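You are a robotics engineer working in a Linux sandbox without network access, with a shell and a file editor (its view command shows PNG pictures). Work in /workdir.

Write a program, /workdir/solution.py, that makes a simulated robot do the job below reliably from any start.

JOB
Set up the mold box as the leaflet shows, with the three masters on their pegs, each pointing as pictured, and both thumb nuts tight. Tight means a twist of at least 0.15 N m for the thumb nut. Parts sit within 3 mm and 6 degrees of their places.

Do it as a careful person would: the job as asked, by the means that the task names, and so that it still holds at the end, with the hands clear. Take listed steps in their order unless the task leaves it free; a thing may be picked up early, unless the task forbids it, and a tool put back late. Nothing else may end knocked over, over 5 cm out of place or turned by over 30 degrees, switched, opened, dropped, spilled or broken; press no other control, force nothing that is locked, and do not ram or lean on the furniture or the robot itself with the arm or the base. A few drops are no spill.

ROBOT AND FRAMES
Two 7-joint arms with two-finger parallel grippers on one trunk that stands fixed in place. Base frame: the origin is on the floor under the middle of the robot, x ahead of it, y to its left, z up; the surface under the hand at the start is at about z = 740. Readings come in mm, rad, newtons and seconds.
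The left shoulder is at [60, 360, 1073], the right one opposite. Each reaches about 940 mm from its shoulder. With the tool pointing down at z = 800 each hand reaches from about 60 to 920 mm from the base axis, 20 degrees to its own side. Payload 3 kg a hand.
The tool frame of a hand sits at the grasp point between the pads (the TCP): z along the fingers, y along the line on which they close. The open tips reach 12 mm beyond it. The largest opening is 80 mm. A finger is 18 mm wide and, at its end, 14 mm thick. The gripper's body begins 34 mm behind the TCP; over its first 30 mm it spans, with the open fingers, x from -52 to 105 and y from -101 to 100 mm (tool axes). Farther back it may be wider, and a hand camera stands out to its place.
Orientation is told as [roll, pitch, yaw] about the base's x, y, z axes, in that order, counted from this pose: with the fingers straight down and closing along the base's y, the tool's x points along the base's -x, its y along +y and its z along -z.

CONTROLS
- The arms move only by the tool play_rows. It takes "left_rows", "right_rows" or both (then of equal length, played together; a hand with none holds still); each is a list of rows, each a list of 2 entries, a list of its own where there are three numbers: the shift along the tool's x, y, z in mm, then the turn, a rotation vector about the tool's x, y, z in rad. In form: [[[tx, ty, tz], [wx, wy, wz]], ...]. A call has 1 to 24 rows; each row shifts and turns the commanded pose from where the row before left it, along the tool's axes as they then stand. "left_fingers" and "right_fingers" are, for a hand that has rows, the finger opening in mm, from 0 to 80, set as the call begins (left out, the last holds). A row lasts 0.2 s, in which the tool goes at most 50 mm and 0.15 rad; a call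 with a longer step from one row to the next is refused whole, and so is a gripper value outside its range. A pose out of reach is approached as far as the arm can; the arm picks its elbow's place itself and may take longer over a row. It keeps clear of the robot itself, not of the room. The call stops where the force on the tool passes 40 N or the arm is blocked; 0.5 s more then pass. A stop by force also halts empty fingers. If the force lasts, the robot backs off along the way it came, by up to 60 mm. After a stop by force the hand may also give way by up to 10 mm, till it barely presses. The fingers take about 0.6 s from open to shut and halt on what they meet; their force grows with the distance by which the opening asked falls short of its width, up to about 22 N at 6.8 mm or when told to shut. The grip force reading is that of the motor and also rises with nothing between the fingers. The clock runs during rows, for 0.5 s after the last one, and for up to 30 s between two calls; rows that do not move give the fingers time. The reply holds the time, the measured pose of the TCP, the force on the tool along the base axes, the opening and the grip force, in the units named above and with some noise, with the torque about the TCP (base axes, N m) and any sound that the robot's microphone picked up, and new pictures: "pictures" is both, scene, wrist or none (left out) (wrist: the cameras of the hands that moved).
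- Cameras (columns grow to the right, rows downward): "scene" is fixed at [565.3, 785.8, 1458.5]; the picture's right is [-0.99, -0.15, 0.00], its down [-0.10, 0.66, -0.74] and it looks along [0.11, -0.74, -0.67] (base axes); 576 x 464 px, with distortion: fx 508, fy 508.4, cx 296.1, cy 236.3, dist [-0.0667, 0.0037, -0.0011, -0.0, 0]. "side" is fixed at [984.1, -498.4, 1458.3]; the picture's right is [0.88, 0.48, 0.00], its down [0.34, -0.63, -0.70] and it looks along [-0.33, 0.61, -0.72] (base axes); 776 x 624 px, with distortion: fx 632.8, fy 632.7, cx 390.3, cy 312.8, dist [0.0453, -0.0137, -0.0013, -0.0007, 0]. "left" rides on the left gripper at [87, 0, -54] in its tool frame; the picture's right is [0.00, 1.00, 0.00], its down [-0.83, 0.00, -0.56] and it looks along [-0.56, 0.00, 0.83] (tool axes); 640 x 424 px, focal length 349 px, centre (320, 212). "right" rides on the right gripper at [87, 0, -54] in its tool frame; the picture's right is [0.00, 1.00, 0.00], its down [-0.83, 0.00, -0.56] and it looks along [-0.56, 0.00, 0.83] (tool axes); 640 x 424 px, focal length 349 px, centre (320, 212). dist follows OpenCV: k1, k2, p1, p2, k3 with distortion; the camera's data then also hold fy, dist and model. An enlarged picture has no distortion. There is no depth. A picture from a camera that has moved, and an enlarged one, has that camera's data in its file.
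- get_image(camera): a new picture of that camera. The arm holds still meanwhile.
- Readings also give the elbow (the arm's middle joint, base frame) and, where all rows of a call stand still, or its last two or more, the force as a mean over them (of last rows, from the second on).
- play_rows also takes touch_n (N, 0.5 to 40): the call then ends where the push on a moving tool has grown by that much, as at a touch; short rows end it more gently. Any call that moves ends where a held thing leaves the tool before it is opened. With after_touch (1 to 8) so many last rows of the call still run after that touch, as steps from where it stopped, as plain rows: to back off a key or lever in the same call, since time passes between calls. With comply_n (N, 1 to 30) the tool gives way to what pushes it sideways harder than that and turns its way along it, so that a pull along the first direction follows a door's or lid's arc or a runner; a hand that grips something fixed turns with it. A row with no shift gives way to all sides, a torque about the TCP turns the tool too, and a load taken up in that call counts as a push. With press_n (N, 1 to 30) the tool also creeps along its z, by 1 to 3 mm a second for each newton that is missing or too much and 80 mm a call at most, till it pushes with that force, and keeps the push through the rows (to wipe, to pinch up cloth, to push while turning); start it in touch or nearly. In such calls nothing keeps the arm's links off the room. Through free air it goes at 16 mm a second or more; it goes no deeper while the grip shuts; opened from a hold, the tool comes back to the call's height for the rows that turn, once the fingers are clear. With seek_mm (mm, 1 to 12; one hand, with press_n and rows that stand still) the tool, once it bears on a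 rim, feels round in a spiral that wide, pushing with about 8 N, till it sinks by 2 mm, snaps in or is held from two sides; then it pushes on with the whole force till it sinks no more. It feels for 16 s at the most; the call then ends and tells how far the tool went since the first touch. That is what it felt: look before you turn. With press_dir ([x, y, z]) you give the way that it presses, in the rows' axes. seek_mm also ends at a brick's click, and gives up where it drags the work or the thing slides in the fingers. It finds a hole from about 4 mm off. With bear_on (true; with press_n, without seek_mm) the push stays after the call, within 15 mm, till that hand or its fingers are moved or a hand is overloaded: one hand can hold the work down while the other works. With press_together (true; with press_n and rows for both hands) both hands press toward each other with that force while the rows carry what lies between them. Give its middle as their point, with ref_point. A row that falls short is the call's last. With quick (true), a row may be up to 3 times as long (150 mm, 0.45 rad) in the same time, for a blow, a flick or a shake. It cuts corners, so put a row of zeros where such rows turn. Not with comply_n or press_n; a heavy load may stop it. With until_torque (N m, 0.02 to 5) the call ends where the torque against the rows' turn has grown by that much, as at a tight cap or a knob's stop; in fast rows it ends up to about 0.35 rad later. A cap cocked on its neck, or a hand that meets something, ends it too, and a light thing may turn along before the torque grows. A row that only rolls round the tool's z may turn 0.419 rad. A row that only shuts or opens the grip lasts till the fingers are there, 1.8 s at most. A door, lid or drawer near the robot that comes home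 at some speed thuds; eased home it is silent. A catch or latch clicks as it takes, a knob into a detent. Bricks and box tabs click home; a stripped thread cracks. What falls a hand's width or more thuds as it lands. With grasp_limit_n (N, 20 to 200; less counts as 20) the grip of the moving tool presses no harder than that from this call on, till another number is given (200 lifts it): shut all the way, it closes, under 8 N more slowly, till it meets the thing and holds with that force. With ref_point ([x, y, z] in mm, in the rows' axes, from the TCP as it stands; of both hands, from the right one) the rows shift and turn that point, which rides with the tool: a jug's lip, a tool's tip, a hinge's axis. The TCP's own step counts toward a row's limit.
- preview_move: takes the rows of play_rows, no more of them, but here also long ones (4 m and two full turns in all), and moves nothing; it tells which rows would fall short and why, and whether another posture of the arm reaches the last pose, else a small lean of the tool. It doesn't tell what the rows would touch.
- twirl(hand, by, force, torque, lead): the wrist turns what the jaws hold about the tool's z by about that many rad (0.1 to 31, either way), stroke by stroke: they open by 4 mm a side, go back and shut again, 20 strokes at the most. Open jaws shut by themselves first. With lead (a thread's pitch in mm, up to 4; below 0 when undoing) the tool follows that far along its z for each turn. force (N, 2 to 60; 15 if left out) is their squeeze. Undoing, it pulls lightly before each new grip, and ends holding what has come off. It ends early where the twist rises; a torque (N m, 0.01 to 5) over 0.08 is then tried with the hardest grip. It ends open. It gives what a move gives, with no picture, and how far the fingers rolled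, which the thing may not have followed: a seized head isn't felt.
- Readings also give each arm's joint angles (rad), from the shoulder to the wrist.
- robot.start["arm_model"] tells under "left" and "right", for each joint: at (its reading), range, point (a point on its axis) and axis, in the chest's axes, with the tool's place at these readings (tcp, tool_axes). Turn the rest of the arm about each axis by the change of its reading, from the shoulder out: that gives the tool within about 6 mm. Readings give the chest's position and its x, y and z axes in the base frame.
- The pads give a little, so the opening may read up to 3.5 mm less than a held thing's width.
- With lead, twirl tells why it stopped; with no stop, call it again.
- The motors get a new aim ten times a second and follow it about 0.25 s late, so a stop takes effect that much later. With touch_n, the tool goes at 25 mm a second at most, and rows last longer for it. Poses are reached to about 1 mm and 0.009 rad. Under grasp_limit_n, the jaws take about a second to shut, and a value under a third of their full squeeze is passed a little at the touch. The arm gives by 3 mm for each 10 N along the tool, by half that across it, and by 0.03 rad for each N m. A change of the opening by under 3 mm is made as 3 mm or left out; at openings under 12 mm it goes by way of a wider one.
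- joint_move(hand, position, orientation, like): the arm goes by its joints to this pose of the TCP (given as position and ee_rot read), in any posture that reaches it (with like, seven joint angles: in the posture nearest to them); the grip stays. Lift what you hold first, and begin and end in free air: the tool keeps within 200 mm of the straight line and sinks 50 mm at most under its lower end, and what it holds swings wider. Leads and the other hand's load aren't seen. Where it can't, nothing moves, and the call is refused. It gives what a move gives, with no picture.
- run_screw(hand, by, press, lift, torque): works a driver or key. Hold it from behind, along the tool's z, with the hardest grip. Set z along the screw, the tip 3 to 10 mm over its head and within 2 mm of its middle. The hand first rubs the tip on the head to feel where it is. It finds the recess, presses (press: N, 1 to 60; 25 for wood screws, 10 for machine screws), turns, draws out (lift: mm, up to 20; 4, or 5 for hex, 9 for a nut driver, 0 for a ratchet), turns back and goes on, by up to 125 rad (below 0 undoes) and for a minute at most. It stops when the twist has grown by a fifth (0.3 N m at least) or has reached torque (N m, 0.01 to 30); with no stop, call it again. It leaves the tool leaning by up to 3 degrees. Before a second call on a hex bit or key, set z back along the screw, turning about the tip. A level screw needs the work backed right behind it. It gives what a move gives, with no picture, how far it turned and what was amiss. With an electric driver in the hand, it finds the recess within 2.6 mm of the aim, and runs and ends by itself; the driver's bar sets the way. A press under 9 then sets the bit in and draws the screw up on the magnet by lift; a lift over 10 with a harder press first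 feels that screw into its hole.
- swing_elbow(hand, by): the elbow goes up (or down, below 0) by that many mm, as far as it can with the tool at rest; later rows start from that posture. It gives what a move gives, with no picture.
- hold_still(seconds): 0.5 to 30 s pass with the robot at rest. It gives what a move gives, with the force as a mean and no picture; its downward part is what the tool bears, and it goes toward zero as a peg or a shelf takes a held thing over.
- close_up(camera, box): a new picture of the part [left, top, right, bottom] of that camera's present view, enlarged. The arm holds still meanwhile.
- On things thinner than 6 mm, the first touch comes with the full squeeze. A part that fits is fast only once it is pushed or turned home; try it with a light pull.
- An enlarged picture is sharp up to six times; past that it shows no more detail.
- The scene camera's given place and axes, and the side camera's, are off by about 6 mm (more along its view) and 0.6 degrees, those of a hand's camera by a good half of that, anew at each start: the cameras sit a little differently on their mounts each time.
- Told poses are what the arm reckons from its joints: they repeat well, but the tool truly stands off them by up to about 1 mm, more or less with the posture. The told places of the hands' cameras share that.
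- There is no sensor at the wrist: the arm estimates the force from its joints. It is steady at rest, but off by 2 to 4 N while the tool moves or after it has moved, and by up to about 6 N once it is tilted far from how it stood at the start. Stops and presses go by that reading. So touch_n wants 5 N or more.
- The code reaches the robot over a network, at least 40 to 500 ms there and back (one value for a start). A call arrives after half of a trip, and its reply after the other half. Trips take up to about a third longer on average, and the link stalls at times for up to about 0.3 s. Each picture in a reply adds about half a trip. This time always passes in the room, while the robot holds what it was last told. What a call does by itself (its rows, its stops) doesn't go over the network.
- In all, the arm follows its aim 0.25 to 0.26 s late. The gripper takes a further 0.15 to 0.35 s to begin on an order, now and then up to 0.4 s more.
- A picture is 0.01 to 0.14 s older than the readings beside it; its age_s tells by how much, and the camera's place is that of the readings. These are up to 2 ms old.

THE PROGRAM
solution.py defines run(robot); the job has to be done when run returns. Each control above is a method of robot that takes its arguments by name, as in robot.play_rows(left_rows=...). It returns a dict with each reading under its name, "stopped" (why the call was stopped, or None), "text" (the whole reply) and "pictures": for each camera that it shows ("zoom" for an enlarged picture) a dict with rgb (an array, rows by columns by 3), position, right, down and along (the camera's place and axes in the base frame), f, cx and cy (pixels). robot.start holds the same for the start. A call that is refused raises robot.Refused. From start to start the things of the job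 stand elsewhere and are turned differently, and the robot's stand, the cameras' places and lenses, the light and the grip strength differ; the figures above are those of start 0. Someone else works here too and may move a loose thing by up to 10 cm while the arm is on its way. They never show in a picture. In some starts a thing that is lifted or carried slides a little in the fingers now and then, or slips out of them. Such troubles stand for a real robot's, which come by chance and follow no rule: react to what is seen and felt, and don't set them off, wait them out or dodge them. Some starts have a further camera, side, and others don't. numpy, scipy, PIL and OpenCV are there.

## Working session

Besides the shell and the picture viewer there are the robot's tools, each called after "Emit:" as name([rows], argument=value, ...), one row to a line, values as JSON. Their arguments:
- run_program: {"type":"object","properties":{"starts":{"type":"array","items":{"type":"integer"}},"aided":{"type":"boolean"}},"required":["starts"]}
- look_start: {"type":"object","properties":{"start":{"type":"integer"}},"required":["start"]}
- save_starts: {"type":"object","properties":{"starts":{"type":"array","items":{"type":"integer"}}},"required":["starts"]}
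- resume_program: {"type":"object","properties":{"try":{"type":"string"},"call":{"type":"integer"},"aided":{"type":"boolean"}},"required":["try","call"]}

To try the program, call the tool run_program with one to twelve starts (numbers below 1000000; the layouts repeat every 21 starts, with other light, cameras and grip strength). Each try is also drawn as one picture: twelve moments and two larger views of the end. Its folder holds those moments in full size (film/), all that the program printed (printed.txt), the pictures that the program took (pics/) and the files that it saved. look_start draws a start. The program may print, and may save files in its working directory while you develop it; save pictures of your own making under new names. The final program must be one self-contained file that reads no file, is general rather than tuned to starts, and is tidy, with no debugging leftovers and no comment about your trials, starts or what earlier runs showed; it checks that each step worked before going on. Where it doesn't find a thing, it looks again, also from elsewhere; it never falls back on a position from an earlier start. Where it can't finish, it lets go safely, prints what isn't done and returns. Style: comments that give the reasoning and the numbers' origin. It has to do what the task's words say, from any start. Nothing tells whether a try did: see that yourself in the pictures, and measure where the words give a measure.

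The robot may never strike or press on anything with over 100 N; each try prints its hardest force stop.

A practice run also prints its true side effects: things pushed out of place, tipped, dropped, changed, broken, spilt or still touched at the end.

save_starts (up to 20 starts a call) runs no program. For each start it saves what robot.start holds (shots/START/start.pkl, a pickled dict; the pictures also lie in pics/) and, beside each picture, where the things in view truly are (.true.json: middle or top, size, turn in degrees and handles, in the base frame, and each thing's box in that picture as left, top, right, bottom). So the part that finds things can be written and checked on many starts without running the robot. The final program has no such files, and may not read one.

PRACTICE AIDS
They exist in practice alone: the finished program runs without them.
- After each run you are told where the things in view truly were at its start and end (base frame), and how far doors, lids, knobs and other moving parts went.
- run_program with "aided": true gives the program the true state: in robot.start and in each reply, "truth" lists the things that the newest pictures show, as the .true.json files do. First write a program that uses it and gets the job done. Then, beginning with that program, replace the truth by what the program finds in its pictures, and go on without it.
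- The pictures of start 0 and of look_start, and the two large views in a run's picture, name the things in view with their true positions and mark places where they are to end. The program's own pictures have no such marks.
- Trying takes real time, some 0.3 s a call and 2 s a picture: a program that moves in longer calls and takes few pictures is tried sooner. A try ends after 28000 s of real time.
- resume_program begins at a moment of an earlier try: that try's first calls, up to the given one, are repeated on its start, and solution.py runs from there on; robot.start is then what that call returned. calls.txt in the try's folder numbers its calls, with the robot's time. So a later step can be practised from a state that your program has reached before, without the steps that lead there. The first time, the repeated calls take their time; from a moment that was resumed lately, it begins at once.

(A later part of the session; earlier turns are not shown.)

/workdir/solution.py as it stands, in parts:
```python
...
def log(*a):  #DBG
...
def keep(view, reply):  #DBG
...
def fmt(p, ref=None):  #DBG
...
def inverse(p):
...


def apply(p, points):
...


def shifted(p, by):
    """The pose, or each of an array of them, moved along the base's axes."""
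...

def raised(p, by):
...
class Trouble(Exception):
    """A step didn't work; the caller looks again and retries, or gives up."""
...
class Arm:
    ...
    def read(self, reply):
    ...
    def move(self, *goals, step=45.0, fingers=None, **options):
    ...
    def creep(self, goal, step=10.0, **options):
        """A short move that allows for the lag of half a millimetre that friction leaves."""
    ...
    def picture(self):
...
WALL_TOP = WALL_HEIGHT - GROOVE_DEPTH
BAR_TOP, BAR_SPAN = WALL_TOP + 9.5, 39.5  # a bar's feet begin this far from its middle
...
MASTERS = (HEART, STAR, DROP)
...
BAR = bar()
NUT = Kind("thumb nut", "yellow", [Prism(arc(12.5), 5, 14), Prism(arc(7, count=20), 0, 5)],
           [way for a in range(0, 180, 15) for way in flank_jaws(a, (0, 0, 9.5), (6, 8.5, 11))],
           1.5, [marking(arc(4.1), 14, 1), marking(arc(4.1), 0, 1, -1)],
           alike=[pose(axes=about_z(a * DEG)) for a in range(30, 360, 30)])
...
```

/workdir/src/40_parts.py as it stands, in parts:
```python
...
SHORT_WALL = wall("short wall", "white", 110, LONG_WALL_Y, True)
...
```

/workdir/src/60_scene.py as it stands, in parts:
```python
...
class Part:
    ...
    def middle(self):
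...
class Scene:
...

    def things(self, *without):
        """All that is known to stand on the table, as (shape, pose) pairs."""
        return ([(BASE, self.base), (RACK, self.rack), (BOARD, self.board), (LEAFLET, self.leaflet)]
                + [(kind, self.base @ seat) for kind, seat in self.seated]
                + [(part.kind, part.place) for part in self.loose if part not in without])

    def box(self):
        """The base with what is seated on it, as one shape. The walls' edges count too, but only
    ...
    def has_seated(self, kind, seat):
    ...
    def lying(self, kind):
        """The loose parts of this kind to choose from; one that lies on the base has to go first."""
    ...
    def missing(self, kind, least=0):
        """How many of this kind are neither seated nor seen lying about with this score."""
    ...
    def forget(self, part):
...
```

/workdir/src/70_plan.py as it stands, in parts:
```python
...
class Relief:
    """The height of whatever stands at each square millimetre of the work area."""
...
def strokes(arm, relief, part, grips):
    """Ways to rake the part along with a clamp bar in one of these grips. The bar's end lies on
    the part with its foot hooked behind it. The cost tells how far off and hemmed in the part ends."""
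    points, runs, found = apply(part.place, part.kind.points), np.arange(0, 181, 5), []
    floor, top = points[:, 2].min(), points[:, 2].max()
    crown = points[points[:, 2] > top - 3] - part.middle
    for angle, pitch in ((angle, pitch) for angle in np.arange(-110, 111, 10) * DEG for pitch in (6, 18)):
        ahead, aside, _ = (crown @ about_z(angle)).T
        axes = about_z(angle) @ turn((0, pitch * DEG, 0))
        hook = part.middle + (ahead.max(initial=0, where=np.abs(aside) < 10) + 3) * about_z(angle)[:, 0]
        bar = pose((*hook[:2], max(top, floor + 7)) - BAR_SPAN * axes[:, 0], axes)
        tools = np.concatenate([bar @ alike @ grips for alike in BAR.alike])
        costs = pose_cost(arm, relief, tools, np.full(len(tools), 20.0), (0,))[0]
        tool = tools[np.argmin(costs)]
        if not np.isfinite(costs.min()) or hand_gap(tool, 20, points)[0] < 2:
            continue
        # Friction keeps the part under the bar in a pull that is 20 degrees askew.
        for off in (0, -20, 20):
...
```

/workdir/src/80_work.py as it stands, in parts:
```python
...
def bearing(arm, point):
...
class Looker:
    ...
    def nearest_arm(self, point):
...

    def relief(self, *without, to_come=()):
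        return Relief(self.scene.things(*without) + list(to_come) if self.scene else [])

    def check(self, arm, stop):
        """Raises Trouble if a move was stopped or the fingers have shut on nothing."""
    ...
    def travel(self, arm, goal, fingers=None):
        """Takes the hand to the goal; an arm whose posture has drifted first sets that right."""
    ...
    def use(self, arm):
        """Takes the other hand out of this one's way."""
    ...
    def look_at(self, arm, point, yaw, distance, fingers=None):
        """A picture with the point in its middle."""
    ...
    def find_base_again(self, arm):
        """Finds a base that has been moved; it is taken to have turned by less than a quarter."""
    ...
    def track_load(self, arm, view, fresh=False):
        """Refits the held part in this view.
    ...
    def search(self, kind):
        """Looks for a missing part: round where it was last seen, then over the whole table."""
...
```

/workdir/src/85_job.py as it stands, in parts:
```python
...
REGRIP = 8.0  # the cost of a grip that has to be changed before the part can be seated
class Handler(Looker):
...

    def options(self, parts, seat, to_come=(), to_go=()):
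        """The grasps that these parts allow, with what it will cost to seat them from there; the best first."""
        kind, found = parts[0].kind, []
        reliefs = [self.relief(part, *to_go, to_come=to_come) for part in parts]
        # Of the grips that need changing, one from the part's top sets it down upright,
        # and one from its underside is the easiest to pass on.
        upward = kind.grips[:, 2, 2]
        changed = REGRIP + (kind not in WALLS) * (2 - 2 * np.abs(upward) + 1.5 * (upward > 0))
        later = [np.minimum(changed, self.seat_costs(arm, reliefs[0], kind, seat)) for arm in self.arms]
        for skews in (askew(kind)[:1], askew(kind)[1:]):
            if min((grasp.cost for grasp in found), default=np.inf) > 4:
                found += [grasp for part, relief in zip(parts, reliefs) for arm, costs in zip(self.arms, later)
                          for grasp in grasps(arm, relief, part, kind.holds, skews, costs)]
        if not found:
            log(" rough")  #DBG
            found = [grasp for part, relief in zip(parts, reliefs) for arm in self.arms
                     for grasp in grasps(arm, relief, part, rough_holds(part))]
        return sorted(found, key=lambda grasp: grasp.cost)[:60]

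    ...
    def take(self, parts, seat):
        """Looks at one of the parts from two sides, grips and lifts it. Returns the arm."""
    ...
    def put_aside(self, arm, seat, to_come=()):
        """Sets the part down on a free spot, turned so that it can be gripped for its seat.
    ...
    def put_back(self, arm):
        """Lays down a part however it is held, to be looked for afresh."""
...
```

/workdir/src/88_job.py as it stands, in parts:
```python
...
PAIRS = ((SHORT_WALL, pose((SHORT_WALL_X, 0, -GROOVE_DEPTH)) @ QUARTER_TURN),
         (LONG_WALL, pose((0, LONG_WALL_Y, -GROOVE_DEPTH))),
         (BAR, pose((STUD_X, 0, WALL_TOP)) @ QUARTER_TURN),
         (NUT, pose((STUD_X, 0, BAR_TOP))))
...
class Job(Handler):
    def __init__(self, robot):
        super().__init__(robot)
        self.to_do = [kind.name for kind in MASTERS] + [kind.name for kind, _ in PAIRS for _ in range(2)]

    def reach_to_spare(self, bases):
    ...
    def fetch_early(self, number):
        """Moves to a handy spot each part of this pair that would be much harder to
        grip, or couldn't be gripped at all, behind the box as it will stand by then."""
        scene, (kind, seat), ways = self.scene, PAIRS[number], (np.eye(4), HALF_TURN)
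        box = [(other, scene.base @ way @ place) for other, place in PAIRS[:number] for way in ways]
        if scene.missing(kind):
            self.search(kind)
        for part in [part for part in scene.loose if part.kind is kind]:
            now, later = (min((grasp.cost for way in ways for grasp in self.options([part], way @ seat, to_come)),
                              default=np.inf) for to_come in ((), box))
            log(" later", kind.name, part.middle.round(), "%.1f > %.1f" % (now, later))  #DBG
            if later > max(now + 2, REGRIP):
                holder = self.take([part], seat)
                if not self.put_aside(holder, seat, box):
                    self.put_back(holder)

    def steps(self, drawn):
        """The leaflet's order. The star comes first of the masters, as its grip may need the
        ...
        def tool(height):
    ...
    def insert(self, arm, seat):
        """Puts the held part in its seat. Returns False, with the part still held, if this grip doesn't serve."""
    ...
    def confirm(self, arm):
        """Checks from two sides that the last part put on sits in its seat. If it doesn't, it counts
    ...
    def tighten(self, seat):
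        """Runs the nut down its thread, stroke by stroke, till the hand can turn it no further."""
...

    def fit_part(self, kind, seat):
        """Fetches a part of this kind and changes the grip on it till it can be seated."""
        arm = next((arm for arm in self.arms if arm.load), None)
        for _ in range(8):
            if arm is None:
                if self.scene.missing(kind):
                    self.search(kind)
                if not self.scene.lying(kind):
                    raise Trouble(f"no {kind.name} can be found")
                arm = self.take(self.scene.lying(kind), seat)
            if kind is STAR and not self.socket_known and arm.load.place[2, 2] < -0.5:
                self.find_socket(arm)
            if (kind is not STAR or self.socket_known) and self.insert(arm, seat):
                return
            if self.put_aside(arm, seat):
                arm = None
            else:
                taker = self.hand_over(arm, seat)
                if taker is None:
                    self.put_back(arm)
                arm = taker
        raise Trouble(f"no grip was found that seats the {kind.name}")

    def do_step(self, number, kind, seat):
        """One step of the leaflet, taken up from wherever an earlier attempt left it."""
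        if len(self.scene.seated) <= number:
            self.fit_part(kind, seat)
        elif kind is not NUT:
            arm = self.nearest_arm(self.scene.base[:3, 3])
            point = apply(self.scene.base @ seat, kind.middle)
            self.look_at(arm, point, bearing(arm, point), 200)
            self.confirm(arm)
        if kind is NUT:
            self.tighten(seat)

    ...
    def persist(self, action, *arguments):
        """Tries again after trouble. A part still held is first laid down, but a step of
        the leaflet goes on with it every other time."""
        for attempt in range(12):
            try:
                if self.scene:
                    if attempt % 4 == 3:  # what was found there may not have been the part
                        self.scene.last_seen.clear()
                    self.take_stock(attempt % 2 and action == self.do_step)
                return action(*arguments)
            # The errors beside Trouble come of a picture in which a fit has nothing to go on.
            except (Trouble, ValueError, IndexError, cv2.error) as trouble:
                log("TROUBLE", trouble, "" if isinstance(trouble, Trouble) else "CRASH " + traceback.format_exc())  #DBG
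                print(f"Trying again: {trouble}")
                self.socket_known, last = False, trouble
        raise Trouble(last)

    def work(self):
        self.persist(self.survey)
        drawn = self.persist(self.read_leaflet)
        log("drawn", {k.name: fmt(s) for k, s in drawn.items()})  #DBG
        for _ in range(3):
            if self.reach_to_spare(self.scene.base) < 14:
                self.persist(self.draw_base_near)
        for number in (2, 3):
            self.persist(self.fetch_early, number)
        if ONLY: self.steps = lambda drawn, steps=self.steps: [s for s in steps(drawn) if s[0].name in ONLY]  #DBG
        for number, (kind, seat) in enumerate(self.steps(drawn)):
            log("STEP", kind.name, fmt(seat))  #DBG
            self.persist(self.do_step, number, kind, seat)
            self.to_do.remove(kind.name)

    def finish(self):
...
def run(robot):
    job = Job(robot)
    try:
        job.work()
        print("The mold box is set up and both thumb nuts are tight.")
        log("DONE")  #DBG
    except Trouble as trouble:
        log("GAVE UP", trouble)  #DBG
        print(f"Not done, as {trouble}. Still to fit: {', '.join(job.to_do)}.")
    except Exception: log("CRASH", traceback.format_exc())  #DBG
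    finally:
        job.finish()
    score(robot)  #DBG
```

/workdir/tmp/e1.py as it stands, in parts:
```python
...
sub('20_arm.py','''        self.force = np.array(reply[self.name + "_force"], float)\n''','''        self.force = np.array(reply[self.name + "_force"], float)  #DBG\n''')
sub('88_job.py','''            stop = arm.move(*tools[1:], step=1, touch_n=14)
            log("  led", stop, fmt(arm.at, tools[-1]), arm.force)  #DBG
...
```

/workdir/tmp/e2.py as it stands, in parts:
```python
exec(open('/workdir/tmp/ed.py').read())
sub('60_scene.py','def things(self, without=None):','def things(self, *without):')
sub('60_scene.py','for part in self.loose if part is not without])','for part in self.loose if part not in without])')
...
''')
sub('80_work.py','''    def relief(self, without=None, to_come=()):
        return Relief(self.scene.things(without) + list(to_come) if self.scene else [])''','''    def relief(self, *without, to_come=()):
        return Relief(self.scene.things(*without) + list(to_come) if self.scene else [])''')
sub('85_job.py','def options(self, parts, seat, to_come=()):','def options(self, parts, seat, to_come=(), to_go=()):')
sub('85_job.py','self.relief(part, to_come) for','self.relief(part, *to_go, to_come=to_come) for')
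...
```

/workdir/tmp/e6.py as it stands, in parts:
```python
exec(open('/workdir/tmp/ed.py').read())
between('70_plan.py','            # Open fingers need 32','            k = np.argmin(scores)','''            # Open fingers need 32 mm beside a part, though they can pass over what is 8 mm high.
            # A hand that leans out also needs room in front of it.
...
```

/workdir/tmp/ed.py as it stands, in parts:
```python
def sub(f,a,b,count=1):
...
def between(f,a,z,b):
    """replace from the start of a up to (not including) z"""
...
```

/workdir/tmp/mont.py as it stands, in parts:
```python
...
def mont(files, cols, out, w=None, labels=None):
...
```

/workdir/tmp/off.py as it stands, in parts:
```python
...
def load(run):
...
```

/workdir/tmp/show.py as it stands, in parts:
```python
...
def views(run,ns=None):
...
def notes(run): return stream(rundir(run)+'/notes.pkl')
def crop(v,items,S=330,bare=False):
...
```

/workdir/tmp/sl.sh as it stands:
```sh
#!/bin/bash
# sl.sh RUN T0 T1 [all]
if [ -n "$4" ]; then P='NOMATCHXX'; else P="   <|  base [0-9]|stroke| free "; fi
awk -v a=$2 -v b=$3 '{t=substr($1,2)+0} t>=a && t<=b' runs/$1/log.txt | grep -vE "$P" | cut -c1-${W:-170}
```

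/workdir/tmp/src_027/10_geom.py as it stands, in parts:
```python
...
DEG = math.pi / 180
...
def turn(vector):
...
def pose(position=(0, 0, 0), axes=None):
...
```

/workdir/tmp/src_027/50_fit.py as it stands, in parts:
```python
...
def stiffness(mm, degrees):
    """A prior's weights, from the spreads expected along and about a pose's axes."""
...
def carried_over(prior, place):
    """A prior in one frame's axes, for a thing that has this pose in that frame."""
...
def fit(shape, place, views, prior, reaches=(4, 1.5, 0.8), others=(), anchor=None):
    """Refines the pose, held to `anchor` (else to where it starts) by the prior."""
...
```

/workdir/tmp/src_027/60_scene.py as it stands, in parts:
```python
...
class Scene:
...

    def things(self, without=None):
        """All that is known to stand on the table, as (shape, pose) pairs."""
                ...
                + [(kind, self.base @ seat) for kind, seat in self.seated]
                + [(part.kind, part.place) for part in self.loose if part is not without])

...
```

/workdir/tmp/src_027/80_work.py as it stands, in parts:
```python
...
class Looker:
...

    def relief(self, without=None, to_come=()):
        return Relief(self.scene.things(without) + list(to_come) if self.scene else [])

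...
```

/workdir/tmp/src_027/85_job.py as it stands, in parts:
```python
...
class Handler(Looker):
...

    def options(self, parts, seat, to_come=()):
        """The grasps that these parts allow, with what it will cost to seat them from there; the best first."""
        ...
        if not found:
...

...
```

```bash
cd /workdir && cat > tmp/e7.py <<'EOF'
exec(open('/workdir/tmp/ed.py').read())
sub('70_plan.py','(ahead.max(initial=0, where=np.abs(aside) < 10) + 3)','(ahead.max(initial=0, where=np.abs(aside) < 10) + 4)')
sub('85_job.py','def options(self, parts, seat, to_come=(), to_go=()):','def options(self, parts, seat, to_come=()):')
sub('85_job.py','self.relief(part, *to_go, to_come=to_come)','self.relief(part, to_come=to_come)')
sub('80_work.py','''    def relief(self, *without, to_come=()):
        return Relief(self.scene.things(*without) + list(to_come) if self.scene else [])''','''    def relief(self, without=None, to_come=()):
        return Relief(self.scene.things(without) + list(to_come) if self.scene else [])''')
sub('60_scene.py','def things(self, *without):','def things(self, without=None):')
sub('60_scene.py','if part not in without])','if part is not without])')
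sub('88_job.py','''            if later > max(now + 2, REGRIP):
                holder = self.take([part], seat)
                if not self.put_aside(holder, seat, box):
                    self.put_back(holder)
''','''            if later >= max(now + 2, REGRIP):
                holder = self.take([part], seat)
                if not self.put_aside(holder, seat, box):
                    self.put_back(holder)

    def plan_stroke(self, part, arms, grips):
        relief = self.relief(part)
        return min((stroke for arm in arms for stroke in strokes(arm, relief, part, grips)),
                   key=lambda stroke: stroke.cost, default=None)

    def rake(self, part):
        """Draws a part that no grip reaches out into the open, with a clamp bar held by its end."""
        scene = self.scene
        stroke = self.plan_stroke(part, self.arms, BAR.grips[(BAR.grips[:, 0, 3] < -20) & (BAR.grips[:, 2, 2] < -0.6)])
        if not stroke:
            raise Trouble(f"the {part.kind.name} lies beyond reach")
        log(" rake", part.kind.name, part.middle.round(), fmt(stroke.bar), stroke.shift.round())  #DBG
        # If no other bar is loose, one that has no nut on it yet is borrowed from the box.
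        spare = [k for k, (kind, seat) in enumerate(scene.seated)
                 if kind is BAR and not scene.has_seated(NUT, raised(seat, BAR_TOP - WALL_TOP))]
        if spare and not scene.missing(BAR) and scene.lying(BAR) in ([], [part]):
            scene.loose.append(Part(BAR, scene.base @ scene.seated.pop(spare[-1])[1]))
        self.fit_part(BAR, inverse(scene.base) @ stroke.bar, lambda arm, _: self.sweep(arm, part))

    def sweep(self, arm, part):
        """Makes a stroke and lays the bar down. Returns False, with it still held, if this grip doesn't serve."""
        stroke = self.plan_stroke(part, [arm], inverse(arm.load.place)[None])
        if not stroke:
            return False
        log(" sweep", arm.name, fmt(stroke.bar), stroke.shift.round())  #DBG
        bar = stroke.tool @ arm.load.place
        self.travel(arm, raised(stroke.tool, 20))
        self.track_load(arm, arm.picture())
        # The bar swings in the pads at about 3 N on its end, so it may be set 1.5 mm too low.
        arm.creep(raised(bar @ inverse(arm.load.place), -1.5), step=4, touch_n=8)
        start = arm.at
        if ONLY is not None: arm.picture()  #DBG
        arm.move(shifted(arm.aim, stroke.shift), step=10, touch_n=12)
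        log("  swept", (arm.at - start)[:3, 3].round(), arm.force); arm.picture()  #DBG
        part.place = shifted(part.place, (arm.at - start)[:3, 3])
        self.check(arm, arm.move(raised(arm.aim, 30), step=10))
        self.track_load(arm, arm.picture())
        if not self.put_aside(arm, dict(PAIRS)[BAR]):
            self.put_back(arm)
        self.scene.forget(part)
        return True
''')
between('88_job.py','    def fit_part(self','        arm = next(','''    def fit_part(self, kind, seat, use):
        """Fetches a part of this kind and changes the grip on it till `use` succeeds with it at the seat."""
''')
sub('88_job.py','self.socket_known) and self.insert(arm, seat):','self.socket_known) and use(arm, seat):')
between('88_job.py','    def do_step(self','            # The errors beside','''    def do_step(self, kind, seat):
        """One step of the leaflet, taken up from wherever an earlier attempt left it."""
        scene = self.scene
        for done in self.done:  # a borrowed bar goes back first
            if not scene.has_seated(*done):
                self.fit_part(*done, self.insert)
        if not scene.has_seated(kind, seat):
            self.fit_part(kind, seat, self.insert)
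        elif kind is not NUT:
            arm = self.nearest_arm(scene.base[:3, 3])
            point = apply(scene.base @ seat, kind.middle)
            self.look_at(arm, point, bearing(arm, point), 200)
            self.confirm(arm)
        if kind is NUT:
            self.tighten(seat)
        self.done.append((kind, seat))

    def take_stock(self, keep):
        """Lays down a held part unless it is of the kind to keep. Finds again what has been lost from
        sight, so that the hands can keep clear of it, and sees to it that it can be gripped."""
        scene, holder = self.scene, next((arm for arm in self.arms if arm.load), None)
        if scene.base_lost:
            self.find_base_again(holder or self.nearest_arm(scene.base[:3, 3]))
        if holder and holder.load.kind is keep:
            return
        if holder:
            self.put_back(holder)
        for kind in [kind for kind in scene.last_seen if scene.missing(kind)]:
            self.search(kind)
            for part in [part for part in scene.loose if part.kind is kind]:
                if not self.options([part], np.eye(4)):
                    self.rake(part)
                    self.search(kind)

    def persist(self, action, *arguments):
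        """Tries again after trouble. A part still held is first laid down, but a step of
        the leaflet goes on with it every other time."""
        for attempt in range(12):
            try:
                if self.scene:
                    if attempt % 4 == 3:  # what was found there may not have been the part
                        self.scene.last_seen.clear()
                    self.take_stock(arguments[0] if attempt % 2 and action == self.do_step else None)
                return action(*arguments)
''')
sub('88_job.py','''        for number, (kind, seat) in enumerate(self.steps(drawn)):
            log("STEP", kind.name, fmt(seat))  #DBG
            self.persist(self.do_step, number, kind, seat)
            self.to_do.remove(kind.name)
''','''        for kind, seat in self.steps(drawn):
            log("STEP", kind.name, fmt(seat))  #DBG
            self.persist(self.do_step, kind, seat)

    def to_do(self):
        kinds = list(MASTERS) + [kind for kind, _ in PAIRS for _ in range(2)]
        for kind, seat in self.done:
            if self.scene.has_seated(kind, seat):
                kinds.remove(kind)
        return ", ".join(kind.name for kind in kinds)
''')
sub('88_job.py','''        self.to_do = [kind.name for kind in MASTERS] + [kind.name for kind, _ in PAIRS for _ in range(2)]
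''','''        self.done = []  # the steps that have been finished, as (kind, seat)
''')
sub('88_job.py',"{', '.join(job.to_do)}","{job.to_do()}")
EOF
python tmp/e7.py; python build.py; python -c "
import ast;ast.parse(open('solution.py').read())"; python tmp/lint.py | head
```

```text
2668 lines
unused top time 11
unused local from_above total 927
line 21 152
line 34 144
line 41 225
line 46 181
line 1368 209
line 1887 149
line 1944 185
line 1954 189
```

Emit:
run_program(starts=[205,207,202])

```text
start 205: the program ran to its end; ended at 1260 s after 673 calls; force stops 0; side effects: none; picture: runs/030_start205/film.png
truly, at the start (base frame, mm): mold base middle [590.0, 180.0, 779.0], turned -13.0 degrees; heart master middle [767.0, 57.0, 756.0], turned -116.0 degrees; star master middle [871.0, -51.0, 748.0], turned 48.0 degrees; drop master middle [818.0, 0.0, 753.0], turned 179.0 degrees; short wall middle [624.0, 440.0, 769.0], turned -90.0 degrees; long wall middle [678.0, 440.0, 769.0], turned -90.0 degrees; clamp bar middle [563.0, -4.0, 747.0], turned 95.0 degrees; short wall middle [732.0, 440.0, 769.0], turned -90.0 degrees; long wall middle [786.0, 440.0, 769.0], turned -90.0 degrees; clamp bar middle [677.0, -143.0, 751.0], turned 47.0 degrees; thumb nut middle [705.0, -24.0, 755.0], turned 73.0 degrees; thumb nut middle [766.0, 108.0, 747.0], turned -156.0 degrees
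truly, at the end (base frame, mm): mold base middle [592.0, 177.0, 779.0], turned -15.0 degrees; heart master middle [559.0, 186.0, 764.0], turned -15.0 degrees; star master middle [592.0, 178.0, 764.0], turned -15.0 degrees; drop master middle [625.0, 171.0, 764.0], turned -15.0 degrees; short wall middle [646.0, 163.0, 772.0], turned -105.0 degrees; long wall middle [601.0, 212.0, 772.0], turned -15.0 degrees; clamp bar middle [664.0, 158.0, 799.0], turned 75.0 degrees; short wall middle [538.0, 192.0, 772.0], turned -105.0 degrees; long wall middle [582.0, 143.0, 772.0], turned -15.0 degrees; clamp bar middle [519.0, 197.0, 799.0], turned 75.0 degrees; thumb nut middle [664.0, 158.0, 813.0], turned -173.0 degrees; thumb nut middle [519.0, 196.0, 813.0], turned -37.0 degrees
Trying again: the short wall slipped out of the fingers
Trying again: the short wall doesn't go in
The mold box is set up and both thumb nuts are tight.

start 207: the program ran to its end; ended at 1057 s after 561 calls; force stops 0; side effects: none; picture: runs/030_start207/film.png
truly, at the start (base frame, mm): mold base middle [738.0, 11.0, 779.0], turned 116.0 degrees; heart master middle [714.0, -190.0, 756.0], turned 96.0 degrees; star master middle [501.0, -164.0, 748.0], turned 10.0 degrees; drop master middle [744.0, -316.0, 756.0], turned -113.0 degrees; short wall middle [624.0, 240.0, 769.0], turned -90.0 degrees; long wall middle [678.0, 240.0, 769.0], turned -90.0 degrees; clamp bar middle [528.0, -243.0, 747.0], turned -2.0 degrees; short wall middle [732.0, 240.0, 769.0], turned -90.0 degrees; long wall middle [786.0, 240.0, 769.0], turned -90.0 degrees; clamp bar middle [530.0, -61.0, 747.0], turned 48.0 degrees; thumb nut middle [620.0, -406.0, 747.0], turned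 116.0 degrees; thumb nut middle [855.0, -266.0, 747.0], turned 19.0 degrees
truly, at the end (base frame, mm): mold base middle [715.0, -7.0, 779.0], turned 104.0 degrees; heart master middle [722.0, -40.0, 764.0], turned 105.0 degrees; star master middle [713.0, -8.0, 764.0], turned 104.0 degrees; drop master middle [704.0, 25.0, 764.0], turned 104.0 degrees; short wall middle [728.0, -61.0, 772.0], turned 14.0 degrees; long wall middle [749.0, 2.0, 772.0], turned -76.0 degrees; clamp bar middle [732.0, -79.0, 799.0], turned 15.0 degrees; short wall middle [701.0, 47.0, 772.0], turned 14.0 degrees; long wall middle [680.0, -16.0, 772.0], turned -76.0 degrees; clamp bar middle [696.0, 65.0, 799.0], turned 14.0 degrees; thumb nut middle [697.0, 66.0, 813.0], turned -68.0 degrees; thumb nut middle [733.0, -80.0, 813.0], turned 8.0 degrees
Trying again: the thumb nut slipped out of the fingers
The mold box is set up and both thumb nuts are tight.

start 202: the program ran to its end; ended at 974 s after 565 calls; force stops 0; side effects: none; picture: runs/030_start202/film.png
truly, at the start (base frame, mm): mold base middle [785.0, 21.0, 779.0], turned 173.0 degrees; heart master middle [623.0, -259.0, 748.0], turned -161.0 degrees; star master middle [567.0, -208.0, 748.0], turned 110.0 degrees; drop master middle [692.0, -136.0, 756.0], turned -100.0 degrees; short wall middle [674.0, 290.0, 769.0], turned -90.0 degrees; long wall middle [728.0, 290.0, 769.0], turned -90.0 degrees; clamp bar middle [586.0, -104.0, 747.0], turned -142.0 degrees; short wall middle [782.0, 290.0, 769.0], turned -90.0 degrees; long wall middle [836.0, 290.0, 769.0], turned -90.0 degrees; clamp bar middle [892.0, -240.0, 747.0], turned 89.0 degrees; thumb nut middle [715.0,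 -202.0, 755.0], turned -27.0 degrees; thumb nut middle [600.0, 112.0, 747.0], turned 110.0 degrees
truly, at the end (base frame, mm): mold base middle [688.0, 32.0, 779.0], turned 171.0 degrees; heart master middle [722.0, 27.0, 764.0], turned 171.0 degrees; star master middle [688.0, 30.0, 764.0], turned 170.0 degrees; drop master middle [654.0, 34.0, 764.0], turned 171.0 degrees; short wall middle [744.0, 23.0, 772.0], turned -99.0 degrees; long wall middle [694.0, 68.0, 772.0], turned 171.0 degrees; clamp bar middle [762.0, 20.0, 799.0], turned -99.0 degrees; short wall middle [633.0, 40.0, 772.0], turned -99.0 degrees; long wall middle [683.0, -4.0, 772.0], turned -9.0 degrees; clamp bar middle [614.0, 44.0, 799.0], turned 81.0 degrees; thumb nut middle [614.0, 44.0, 813.0], turned -23.0 degrees; thumb nut middle [762.0, 20.0, 813.0], turned 137.0 degrees
Trying again: the fingers missed the drop
Trying again: the long wall slipped out of the fingers
The mold box is set up and both thumb nuts are tight.
```

```bash
cd /workdir && tail -45 runs/028_start170/solution.py; for s in 202 205 207; do echo == $s; grep -c . runs/029_start$s/calls.txt; tail -3 runs/029_start$s/calls.txt; done; sed -n 36,60p runs/029_start205/calls.txt; cat build.py
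```

```text
def run(robot):
    def show(tag):
        T = robot.get_image(camera='left').get('truth') or []
        print(tag, [(t['name'], t['centre'], t['yaw']) for t in T if 'thumb' in t['name'] or 'base' in t['name']])
    show('before')
    for torque in (0.15, 0.25, 0.4):
        r = robot.twirl(hand='left', by=0.8, force=22, torque=torque, lead=1.25)
        print(torque, r['stopped'], [l for l in r['text'].splitlines() if 'roll' in l or 'torque' in l])
        show('after')
    r = robot.twirl(hand='left', by=-0.8, force=22, torque=0.15, lead=-1.25)
    print('undo', r['stopped'], [l for l in r['text'].splitlines() if 'roll' in l or 'torque' in l])
    show('after undo')
== 202
449
447 786.6 s play_rows
448 786.7 s get_image
449 801.8 s play_rows
== 205
150
148 282.2 s play_rows
149 282.4 s get_image
150 288.4 s play_rows
== 207
276
274 554.2 s play_rows
275 554.5 s get_image
276 563.5 s play_rows
36 96.6 s get_image
37 99.6 s play_rows
38 101.0 s play_rows
39 102.5 s play_rows
40 104.7 s play_rows
41 106.8 s play_rows
42 108.2 s play_rows
43 109.5 s play_rows
44 115.2 s play_rows
45 117.8 s play_rows
46 118.0 s get_image
47 120.7 s play_rows
48 120.9 s get_image
49 123.6 s play_rows
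50 123.8 s get_image
51 129.7 s play_rows
52 129.9 s get_image
53 132.3 s play_rows
54 132.5 s get_image
55 135.0 s play_rows
56 135.2 s get_image
57 140.4 s play_rows
58 142.4 s play_rows
59 142.6 s get_image
60 144.5 s play_rows
import sys,glob,re
src=''.join(open(f).read() for f in sorted(glob.glob('/workdir/src/*.py')))
if 'final' in sys.argv: src=''.join(l for l in src.splitlines(True) if '#DBG' not in l)
src=src.rstrip()+'\n'
compile(src,'solution.py','exec'); open('/workdir/solution.py','w').write(src); print(len(src.splitlines()),'lines')
```

```bash
cd /workdir && python - <<'EOF'
import pickle,glob,numpy as np
s=pickle.load(open(sorted(glob.glob('shots/*/start.pkl'))[0],'rb'))
print(s.keys())
for n in ('left','right'):
    m=s['arm_model'][n]; print(n,m['point'][0],m['axis'][6],m['range'][6], s[n+'_joint angles'])
print(s['chest position'])
EOF
grep -E "TROUBLE|STEP|hand over|aside|rough|put back|patch" runs/030_start205/log.txt | cut -c1-170 | head -60;  grep -E "TROUBLE|STEP|hand over|aside|rough|put back|patch" runs/030_start202/log.txt | cut -c1-170 | tail -22
```

```text
dict_keys(['stopped', 'text', 'clock', 'left_position', 'left_ee_rot', 'left_force', 'left_wrist_torque', 'left_gripper_width', 'left_grip_force', 'left_joint angles', 'left_elbow', 'right_position', 'right_ee_rot', 'right_force', 'right_wrist_torque', 'right_gripper_width', 'right_grip_force', 'right_joint angles', 'right_elbow', 'chest position', 'chest axes', 'pictures', 'arm_model'])
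left [60.0, 360.0, 0.0] [0.0003, -0.0006, 1.0] [-3.64774, 2.07694] [0.195, -0.052, 0.082, 2.117, 0.003, 1.077, 0.276]
right [60.0, -360.0, 0.0] [0.0008, -0.0002, -1.0] [-3.64774, 2.07694] [0.307, -0.199, 0.103, 2.293, 0.023, 1.047, 0.396]
[-0.1, -0.2, 1072.9]
[43]   patch heart [771.  56. 752.] 0.98 0.68 ('(765.6 57.4 748.1 | 0.6 -1.4 64.6)', np.float32(0.96401924))
[43]   patch drop [817.   2. 752.] 0.96 0.67 ('(814.3 2.5 744.8 | 43.7 -2.3 173.6)', np.float32(0.8204118))
[43]   patch thumb nut [707. -24. 752.] 0.98 0.82 ('(704.7 -23.8 747.8 | -0.0 0.0 -177.9)', np.float32(0.99846697))
[43]   patch thumb nut [763. 106. 752.] 1.00 0.75 ('(765.8 107.6 740.0 | 0.0 0.0 -126.1)', np.float32(0.8778796))
[43]   patch star [867. -51. 752.] 0.92 0.72 ('(872.0 -51.9 739.8 | -0.0 -0.0 120.5)', np.float32(0.69403934))
[43]   patch clamp bar [593. 179. 752.] 0.16 0.47 ('(655.2 163.9 761.3 | 144.7 98.5 -22.3)', np.float32(0.60224164))
[43]   patch clamp bar [562.  -5. 752.] 1.00 0.59 ('(562.7 -4.2 744.5 | -0.0 0.0 94.5)', np.float32(0.9098865))
[43]   patch clamp bar [ 676. -142.  752.] 0.92 0.88 ('(676.7 -143.0 748.4 | 3.1 -4.0 46.8)', np.float32(0.83402115))
[43]   patch clamp bar [963.  92. 752.] 0.00 0.00 
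[43]   patch clamp bar [568. 212. 764.] 0.22 0.30 ('(529.9 206.6 746.4 | 4.5 -23.5 -112.1)', np.float32(0.5203636))
[43]   patch clamp bar [590. 140. 764.] 0.26 0.27 ('(611.2 143.1 780.9 | 62.1 -12.4 34.0)', np.float32(0.33142626))
[43]   patch clamp bar [645. 177. 764.] 0.13 0.21 ('(652.8 165.9 754.5 | 21.9 24.0 80.0)', np.float32(0.32962233))
[63] STEP star (0.0 0.0 0.0 | 0.0 0.0 0.0)
[148] STEP heart (-34.0 0.0 0.0 | 0.0 0.0 180.0)
[193] STEP drop (34.0 0.0 0.0 | 0.0 0.0 0.0)
[216]  aside drop cost 2.1 (500.0 50.0 740.0 | 0.0 0.0 160.0)
[279] STEP short wall (56.0 0.0 -8.0 | 0.0 0.0 90.0)
[297] TROUBLE the short wall slipped out of the fingers 
[306]   patch short wall [624. 440. 769.] 0.96 0.76 ('(624.5 454.2 750.1 | 10.5 -1.9 -89.4)', np.float32(0.80223936))
[306]   patch short wall [457. 685. 752.] 0.00 0.00 
[306]   patch short wall [490. 149. 752.] 0.00 0.00 
[306]   patch short wall [456. 687. 748.] 0.00 0.00 
[433] TROUBLE the short wall doesn't go in 
[433]  put back short wall
[463]   patch short wall [732. 440. 769.] 0.00 0.00 
[463]   patch short wall [503. 216. 752.] 0.47 0.30 ('(485.2 167.4 749.3 | -17.6 -15.4 -101.9)', np.float32(0.83423686))
[463]   patch short wall [ 532. -547.  752.] 0.00 0.00 
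[463]   patch short wall [ 518. -137.  752.] 0.93 0.89 ('(511.7 -141.5 740.7 | -0.2 -0.4 132.3)', np.float32(0.8366908))
[463]   patch short wall [544. 178. 752.] 0.44 0.30 ('(520.2 117.1 781.6 | -68.7 60.6 -147.0)', np.float32(0.45478317))
[463]   patch short wall [ 585. -635.  752.] 0.00 0.00 
[463]   patch short wall [478. 214. 754.] 0.44 0.36 ('(489.8 183.4 794.3 | 101.4 -127.5 16.9)', np.float32(0.8094653))
[463]   patch short wall [ 535. -554.  748.] 0.00 0.00 
[463]   patch short wall [567. 242. 759.] 0.71 0.17 ('(580.5 228.0 764.3 | 71.9 -3.9 -10.0)', np.float32(0.4974598))
[463]   patch short wall [540. 156. 764.] 0.25 0.36 ('(456.9 41.3 831.9 | -54.0 -12.8 -142.0)', np.float32(0.4806096))
[463]   patch short wall [575. 188. 780.] 0.36 0.32 ('(533.3 104.8 806.8 | -52.8 38.7 -144.8)', np.float32(0.30942464))
[463]   patch short wall [566. 115. 764.] 0.37 0.35 ('(506.2 118.0 767.7 | -43.9 56.8 -152.0)', np.float32(0.4576164))
[570] STEP short wall (-56.0 0.0 -8.0 | -0.0 -0.0 -90.0)
[612] STEP long wall (0.0 36.0 -8.0 | 0.0 0.0 0.0)
[658] STEP long wall (-0.0 -36.0 -8.0 | 0.0 0.0 180.0)
[707] STEP clamp bar (75.0 0.0 40.0 | 0.0 0.0 90.0)
[748] STEP clamp bar (-75.0 0.0 40.0 | -0.0 -0.0 -90.0)
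[794] STEP thumb nut (75.0 0.0 49.5 | 0.0 0.0 0.0)
[1047] STEP thumb nut (-75.0 0.0 49.5 | 0.0 0.0 180.0)
[38]   patch thumb nut [599. 112. 752.] 1.00 0.65 ('(600.5 111.9 740.2 | 0.0 0.0 -8.6)', np.float32(0.7981327))
[38]   patch thumb nut [ 716. -203.  752.] 0.98 0.84 ('(714.5 -202.5 747.8 | -0.0 -0.0 -125.8)', np.float32(0.9972086))
[38]   patch clamp bar [ 585. -105.  752.] 1.00 0.63 ('(586.0 -104.5 744.4 | 0.0 -0.0 -142.0)', np.float32(0.92270255))
[38]   patch clamp bar [ 887. -239.  752.] 1.00 0.88 ('(892.0 -241.0 744.3 | 0.0 -0.0 89.4)', np.float32(0.94251883))
[89]  aside thumb nut cost 17.6 (546.0 -50.0 740.0 | 0.0 0.0 100.0)
[124] STEP star (0.0 0.0 0.0 | 0.0 0.0 0.0)
[185]  aside star cost 1.5 (546.0 70.0 740.0 | 0.0 0.0 60.0)
[240] STEP heart (-34.0 0.0 0.0 | 0.0 0.0 180.0)
[280] STEP drop (34.0 0.0 0.0 | 0.0 0.0 0.0)
[297] TROUBLE the fingers missed the drop 
[306]   patch drop [ 678. -193.  752.] 0.97 0.82 ('(677.0 -193.9 747.9 | -0.0 -0.0 -104.0)', np.float32(0.95968056))
[357] STEP short wall (-56.0 0.0 -8.0 | -0.0 -0.0 -90.0)
[399] STEP short wall (56.0 0.0 -8.0 | 0.0 0.0 90.0)
[435] STEP long wall (-0.0 -36.0 -8.0 | 0.0 0.0 180.0)
[476] STEP long wall (0.0 36.0 -8.0 | 0.0 0.0 0.0)
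[494] TROUBLE the long wall slipped out of the fingers 
[501]   patch long wall [728. 290. 769.] 0.93 0.81 ('(815.8 262.7 755.3 | -0.4 -0.2 99.6)', np.float32(0.8821645))
[501]   patch long wall [836. 290. 769.] 0.19 0.11 ('(836.3 290.7 739.4 | 7.4 -1.5 92.9)', np.float32(0.04113946))
[545] STEP clamp bar (-75.0 0.0 40.0 | -0.0 -0.0 -90.0)
[578] STEP clamp bar (75.0 0.0 40.0 | 0.0 0.0 90.0)
[620] STEP thumb nut (-75.0 0.0 49.5 | 0.0 0.0 180.0)
[792] STEP thumb nut (75.0 0.0 49.5 | 0.0 0.0 0.0)
```

```bash
cd /workdir && W=150 tmp/sl.sh 030_start205 279 440 | grep -v "patch\|   at " | head -90
```

```text
[279]   confirm drop 37 1.00 0.88/98 (0.5 0.1 -0.1 | 0.2 -0.7 -0.2) 
[279] STEP short wall (56.0 0.0 -8.0 | 0.0 0.0 90.0)
[279]  grasp short wall left cost 0.0 grip (20.0 0.0 46.0 | 0.0 0.0 180.0) open 25
[286]   locate short wall [39, 40] 0.99 0.85/217 (624.7 439.6 744.4 | 0.1 0.1 90.0) 
[294]   load 41 1.00 0.55/60 (-0.6 -0.5 0.2 | -0.6 -0.1 0.2) w 4.4 
[296]   lifted [ 0.3 -1.2  0.9] [-0.01  0.04 -0.19]
[297] TROUBLE the short wall slipped out of the fingers 
[306]  grasp short wall left cost 0.0 grip (20.0 0.0 46.0 | 0.0 0.0 180.0) open 25
[315]   locate short wall [45, 46] 0.99 0.89/217 (732.6 439.6 744.9 | -0.0 -0.0 90.0) 
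[323]   load 47 1.00 0.60/64 (0.1 -0.2 -0.1 | -0.3 -0.4 0.1) w 4.4 
[325]   lifted [-0.6 -0.2 -0.4] [-0.19 -0.17 -0.16]
[332]   load 48 0.89 0.21/74 (1.9 0.3 -2.9 | 0.5 -2.2 0.1) w 3.9 
[333]   load 49 0.93 0.39/76 (2.5 0.1 -2.3 | 0.1 -2.9 -0.0) w 3.9 
[336]   hover (0.8 -0.1 -0.2 | -0.0 0.3 -0.1)
[339]   led None (-1.7 1.0 -6.4 | -0.1 0.3 -0.1) [-4.   0.1 11.7]
[341]   down 8 8.0 [ 1.2 -0.1  0.9]
[343]   down 14 8.0 [-1.8  0.8  1.8]
[360]   sought 7.9 [ 3.6 -4.6  6.4]
[362]   down 14 7.8 [-0.1  1.8  0.6]
[363]   it doesn't go in
[366]    elbow left [-0.087  0.585  0.367  1.983 -0.175  0.6   -1.442]
[368]   load 50 0.88 0.44/76 (1.3 -0.6 -0.5 | -0.8 -1.5 0.0) w 3.9 
[369]   load 51 0.91 0.49/76 (-0.3 0.0 -0.1 | 0.0 0.2 0.0) w 3.9 
[371]   hover (0.4 -0.3 0.1 | -0.3 -0.1 -0.1)
[375]   led None (-1.0 0.4 -3.8 | -0.1 0.3 -0.0) [-1.8  0.9  9. ]
[376]   down 8 7.6 [-1.1 -0.2  1.5]
[378]   down 14 7.7 [-1.3  0.6  2.7]
[395]   sought 7.9 [1.7 0.9 7.6]
[397]   down 14 7.8 [ 0.2 -0.4  1.3]
[398]   it doesn't go in
[402]   load 52 0.88 0.48/74 (0.8 1.0 -0.4 | 1.2 -1.0 -0.2) w 3.9 
[404]   load 53 0.90 0.46/74 (-0.0 -0.0 -0.0 | -0.0 0.0 0.0) w 3.9 
[405]   hover (0.1 -0.1 0.3 | -0.3 0.1 0.1)
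[409]   led None (-0.7 0.9 -4.2 | -0.0 0.1 -0.1) [-1.8  0.2  7.6]
[410]   down 8 7.7 [-1.1  0.3  0.8]
[412]   down 14 7.6 [-1.5  0.5  1.7]
[428]   sought 5.2 [-1.  -0.3  1.5]
[430]   down 14 5.1 [-0.5  0.3  0.3]
[431]   it doesn't go in
[433] TROUBLE the short wall doesn't go in 
[433]  put back short wall
```

```bash
cd /workdir && export OMP_NUM_THREADS=1; python tmp/show.py 030_start205 47 48 49 53 2>&1 | tail -3; sed -n 1,60p tmp/show.py
```

```text
"""show.py RUN n1 n2 ... : crops of views with the noted fits drawn; prefix f = full view"""
import sys
exec(open('/workdir/tmp/off.py').read())
KIND={k.name:k for k in MASTERS+(SHORT_WALL,LONG_WALL,BAR,NUT)}; KIND['base']=BASE
def stream(f):
    out=[]
    try:
        with open(f,'rb') as fh:
            while True: out.append(pickle.load(fh))
    except (EOFError,FileNotFoundError): pass
    return out
def rundir(run): return sorted(glob.glob(f'/workdir/runs/{run}'))[-1]
def views(run,ns=None):
    out={}
    for d in stream(rundir(run)+'/views.pkl'):
        if ns is None or d['number'] in ns:
            v=View.__new__(View); v.__dict__.update(d); v.rgb=cv2.imdecode(d['png'],1).astype(np.float32); v.cache={}; out[d['number']]=v
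    return out
def notes(run): return stream(rundir(run)+'/notes.pkl')
def crop(v,items,S=330,bare=False):
    if not items: return cv2.resize(bgr(v),(S*3//2,S))
    k,p=items[0]; px=v.project(apply(p,k.corners))[0]; c=np.clip(px.mean(0),0,v.size); r=min(212,max(np.ptp(px,axis=0).max()*0.7,30)); sc=S/(2*r)
    w=copy.copy(v); M=np.array([[sc,0,-(c[0]-r+.5)*sc+sc/2-.5],[0,sc,-(c[1]-r+.5)*sc+sc/2-.5]])
    im=cv2.warpAffine(bgr(v),M,(S,S),flags=cv2.INTER_CUBIC)
    for k,p in ([] if bare else items):
        pts,_,_,kk=k.seen_edges(p,v,fingers_in(v))
        for q,t in zip(v.project(pts)[0],kk): cv2.circle(im,tuple(np.round((M@[*q,1])*16).astype(int).tolist()),14,{1:(0,255,0),0:(255,255,0),-1:(255,0,255)}[t],-1,cv2.LINE_AA,4)
    return im
if __name__=='__main__':
    run=sys.argv[1]; A=sys.argv[2:]; V=views(run,[int(a.lstrip('fbB')) for a in A]); N=notes(run); ims=[]
    for a in A:
        n=int(a.lstrip('fbB')); it=[(KIND[d.get('kind','base')],d['place']) for d in N if d['number']==n and ('kind' in d)!=(a[0]=='B')][-1:]
        ims.append(bgr(V[n]) if a[0]=='f' else crop(V[n],it,bare=a[0]=='b'))
    mont(ims,2 if A[0][0]=='f' else 4,'/workdir/tmp/m1.png',None,A)
def scene_of(run):
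    """survey views (with the calibrated mounts) and the Scene of a run, cached"""
    f='/workdir/tmp/scene_%s.pkl'%run
    V=views(run); mount={}; table={}
    for n,v in V.items():
        if n>=12: mount[v.hand]=inverse(v.tool)@v.camera
        if v.table is not None: table[v.hand]=v.table
    for n in range(12):
        v=V[n]; v.table=table[v.hand]
        if v.hand in mount: v.camera=v.tool@mount[v.hand]
    import os
    if os.path.exists(f): d=pickle.load(open(f,'rb'))
    else:
        S=[V[n] for n in range(8)]; base=fit(BASE,find_base(S),S,FLAT,(3,1.5,.8)).place; sc=Scene(S,base)
        d=dict(base=base,board=sc.board,rack=sc.rack,leaflet=sc.leaflet,table_edge=sc.table_edge); pickle.dump(d,open(f,'wb'))
    sc=Scene.__new__(Scene); sc.__dict__.update(d); sc.loose=[]; sc.seated=[]; sc.last_seen={}; sc.base_lost=False
    return V,sc
```

View /workdir/tmp/m1.png

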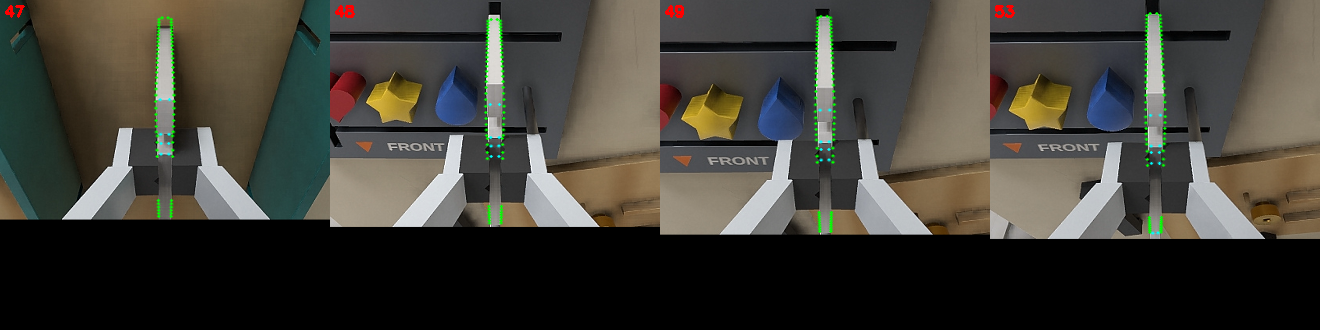

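```bash
cd /workdir && sed -n 1,125p src/50_fit.py | grep -n "class Fit" -A22 | head -50; cat > tmp/t53.py <<'EOF'
import sys
__name__='x'
exec(open('/workdir/tmp/show.py').read())
run='030_start205'; V=views(run,[47,48,49,50,53]); N=notes(run)
pl={d['number']:d['place'] for d in N if d['tag']=='load'}
p0=inverse(V[47].tool)@pl[47]; ims=[]
for n in (48,49,53):
    v=V[n]; plumb=pose(axes=turn((0,math.atan2(-v.tool[2,0],-v.tool[2,2]),0))); R=[]
    for x in (0,-5,5,-10,10):
      for z in (0,3,7):
        for a in range(-16,17,8):
            start=plumb@pose((x,0,z),turn((0,a*DEG,0)))@inverse(plumb)@p0
            r=fit(SHORT_WALL,v.tool@start,[v],carried_over(stiffness((1.5,.7,2),(3,5,5)),inverse(plumb)@start),(4,2,1,.7),[])
            R.append((r.score,r.support,r.detail,x,z,a,fmt(inverse(v.tool)@r.place@inverse(p0)),r.place))
    R.sort(key=lambda r:-r[0]); print(n)
    for r in R[:5]: print('  %.2f %.2f %.2f'%r[:3],r[3:7])
    print('  x=0 best: %.2f %.2f %.2f'%[r for r in R if r[3]==0][0][:3],[r for r in R if r[3]==0][0][3:7])
    ims.append(crop(v,[(SHORT_WALL,R[0][-1])],S=440))
mont(ims,3,'/workdir/tmp/m1.png',None,['48','49','53'])
EOF
export OMP_NUM_THREADS=1; python tmp/t53.py
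```

```text
73:class Fit:
74-    """A pose with the share of the expected edges that were found: its support.
75-
76-    For a coloured part that counts the silhouette, and `detail` the lines within.
77-    """
78-
79-    def __init__(self, place, support=0.0, detail=0.0, count=0, weights=None):
80-        self.place, self.support, self.detail = place, support, detail
81-        self.count, self.weights = count, weights
82-
83-    @property
84-    def score(self):
85-        return self.support + 0.4 * self.detail
86-
87-
88-def fit(shape, place, views, prior, reaches=(4, 1.5, 0.8), others=(), anchor=None):
89-    """Refines the pose, held to `anchor` (else to where it starts) by the prior."""
90-    anchor = place if anchor is None else anchor
91-    result = Fit(place)
92-    for reach in reaches:
93-        found = [find_edges(shape, place, v, list(others) + fingers_in(v), reach) for v in views]
94-        found = [f for f in found if f is not None]
95-        if not found:
48
  1.24 1.00 0.62 (0, 3, -16, '(0.7 0.0 8.6 | 0.5 -0.7 -0.1)')
  1.24 1.00 0.61 (0, 7, -8, '(0.5 0.0 8.8 | 0.5 -0.5 -0.1)')
  1.24 1.00 0.61 (0, 3, -8, '(0.8 0.0 8.4 | 0.5 -0.7 -0.1)')
  1.24 1.00 0.60 (0, 7, 0, '(0.4 0.0 9.0 | 0.5 -0.5 -0.1)')
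  1.23 1.00 0.59 (5, 7, 0, '(1.3 0.0 7.8 | 0.5 -1.1 -0.1)')
  x=0 best: 1.24 1.00 0.62 (0, 3, -16, '(0.7 0.0 8.6 | 0.5 -0.7 -0.1)')
49
  1.25 1.00 0.62 (5, 7, 0, '(1.3 0.0 7.9 | 0.5 -1.1 -0.1)')
  1.25 1.00 0.62 (0, 7, -8, '(0.4 0.0 9.0 | 0.5 -0.6 -0.1)')
  1.25 1.00 0.62 (0, 7, 0, '(0.4 0.0 9.0 | 0.5 -0.5 -0.1)')
  1.24 1.00 0.62 (-5, 7, -8, '(-0.5 0.0 10.0 | 0.5 -0.0 -0.1)')
  1.24 1.00 0.62 (0, 7, -16, '(0.6 0.0 8.8 | 0.5 -0.7 -0.1)')
  x=0 best: 1.25 1.00 0.62 (0, 7, -8, '(0.4 0.0 9.0 | 0.5 -0.6 -0.1)')
53
  1.25 0.97 0.70 (0, 7, -8, '(0.1 -0.0 9.2 | 1.0 2.1 -0.1)')
  1.25 0.97 0.70 (0, 7, 0, '(0.1 0.0 9.1 | 1.0 2.1 -0.1)')
  1.24 0.97 0.69 (0, 3, 0, '(0.1 -0.0 9.1 | 1.0 2.2 -0.0)')
  1.24 0.97 0.69 (5, 7, 0, '(0.3 0.0 9.0 | 1.0 2.0 -0.1)')
  1.24 0.96 0.70 (-5, 7, 0, '(-0.2 0.0 9.5 | 1.0 2.1 -0.1)')
  x=0 best: 1.25 0.97 0.70 (0, 7, -8, '(0.1 -0.0 9.2 | 1.0 2.1 -0.1)')
```

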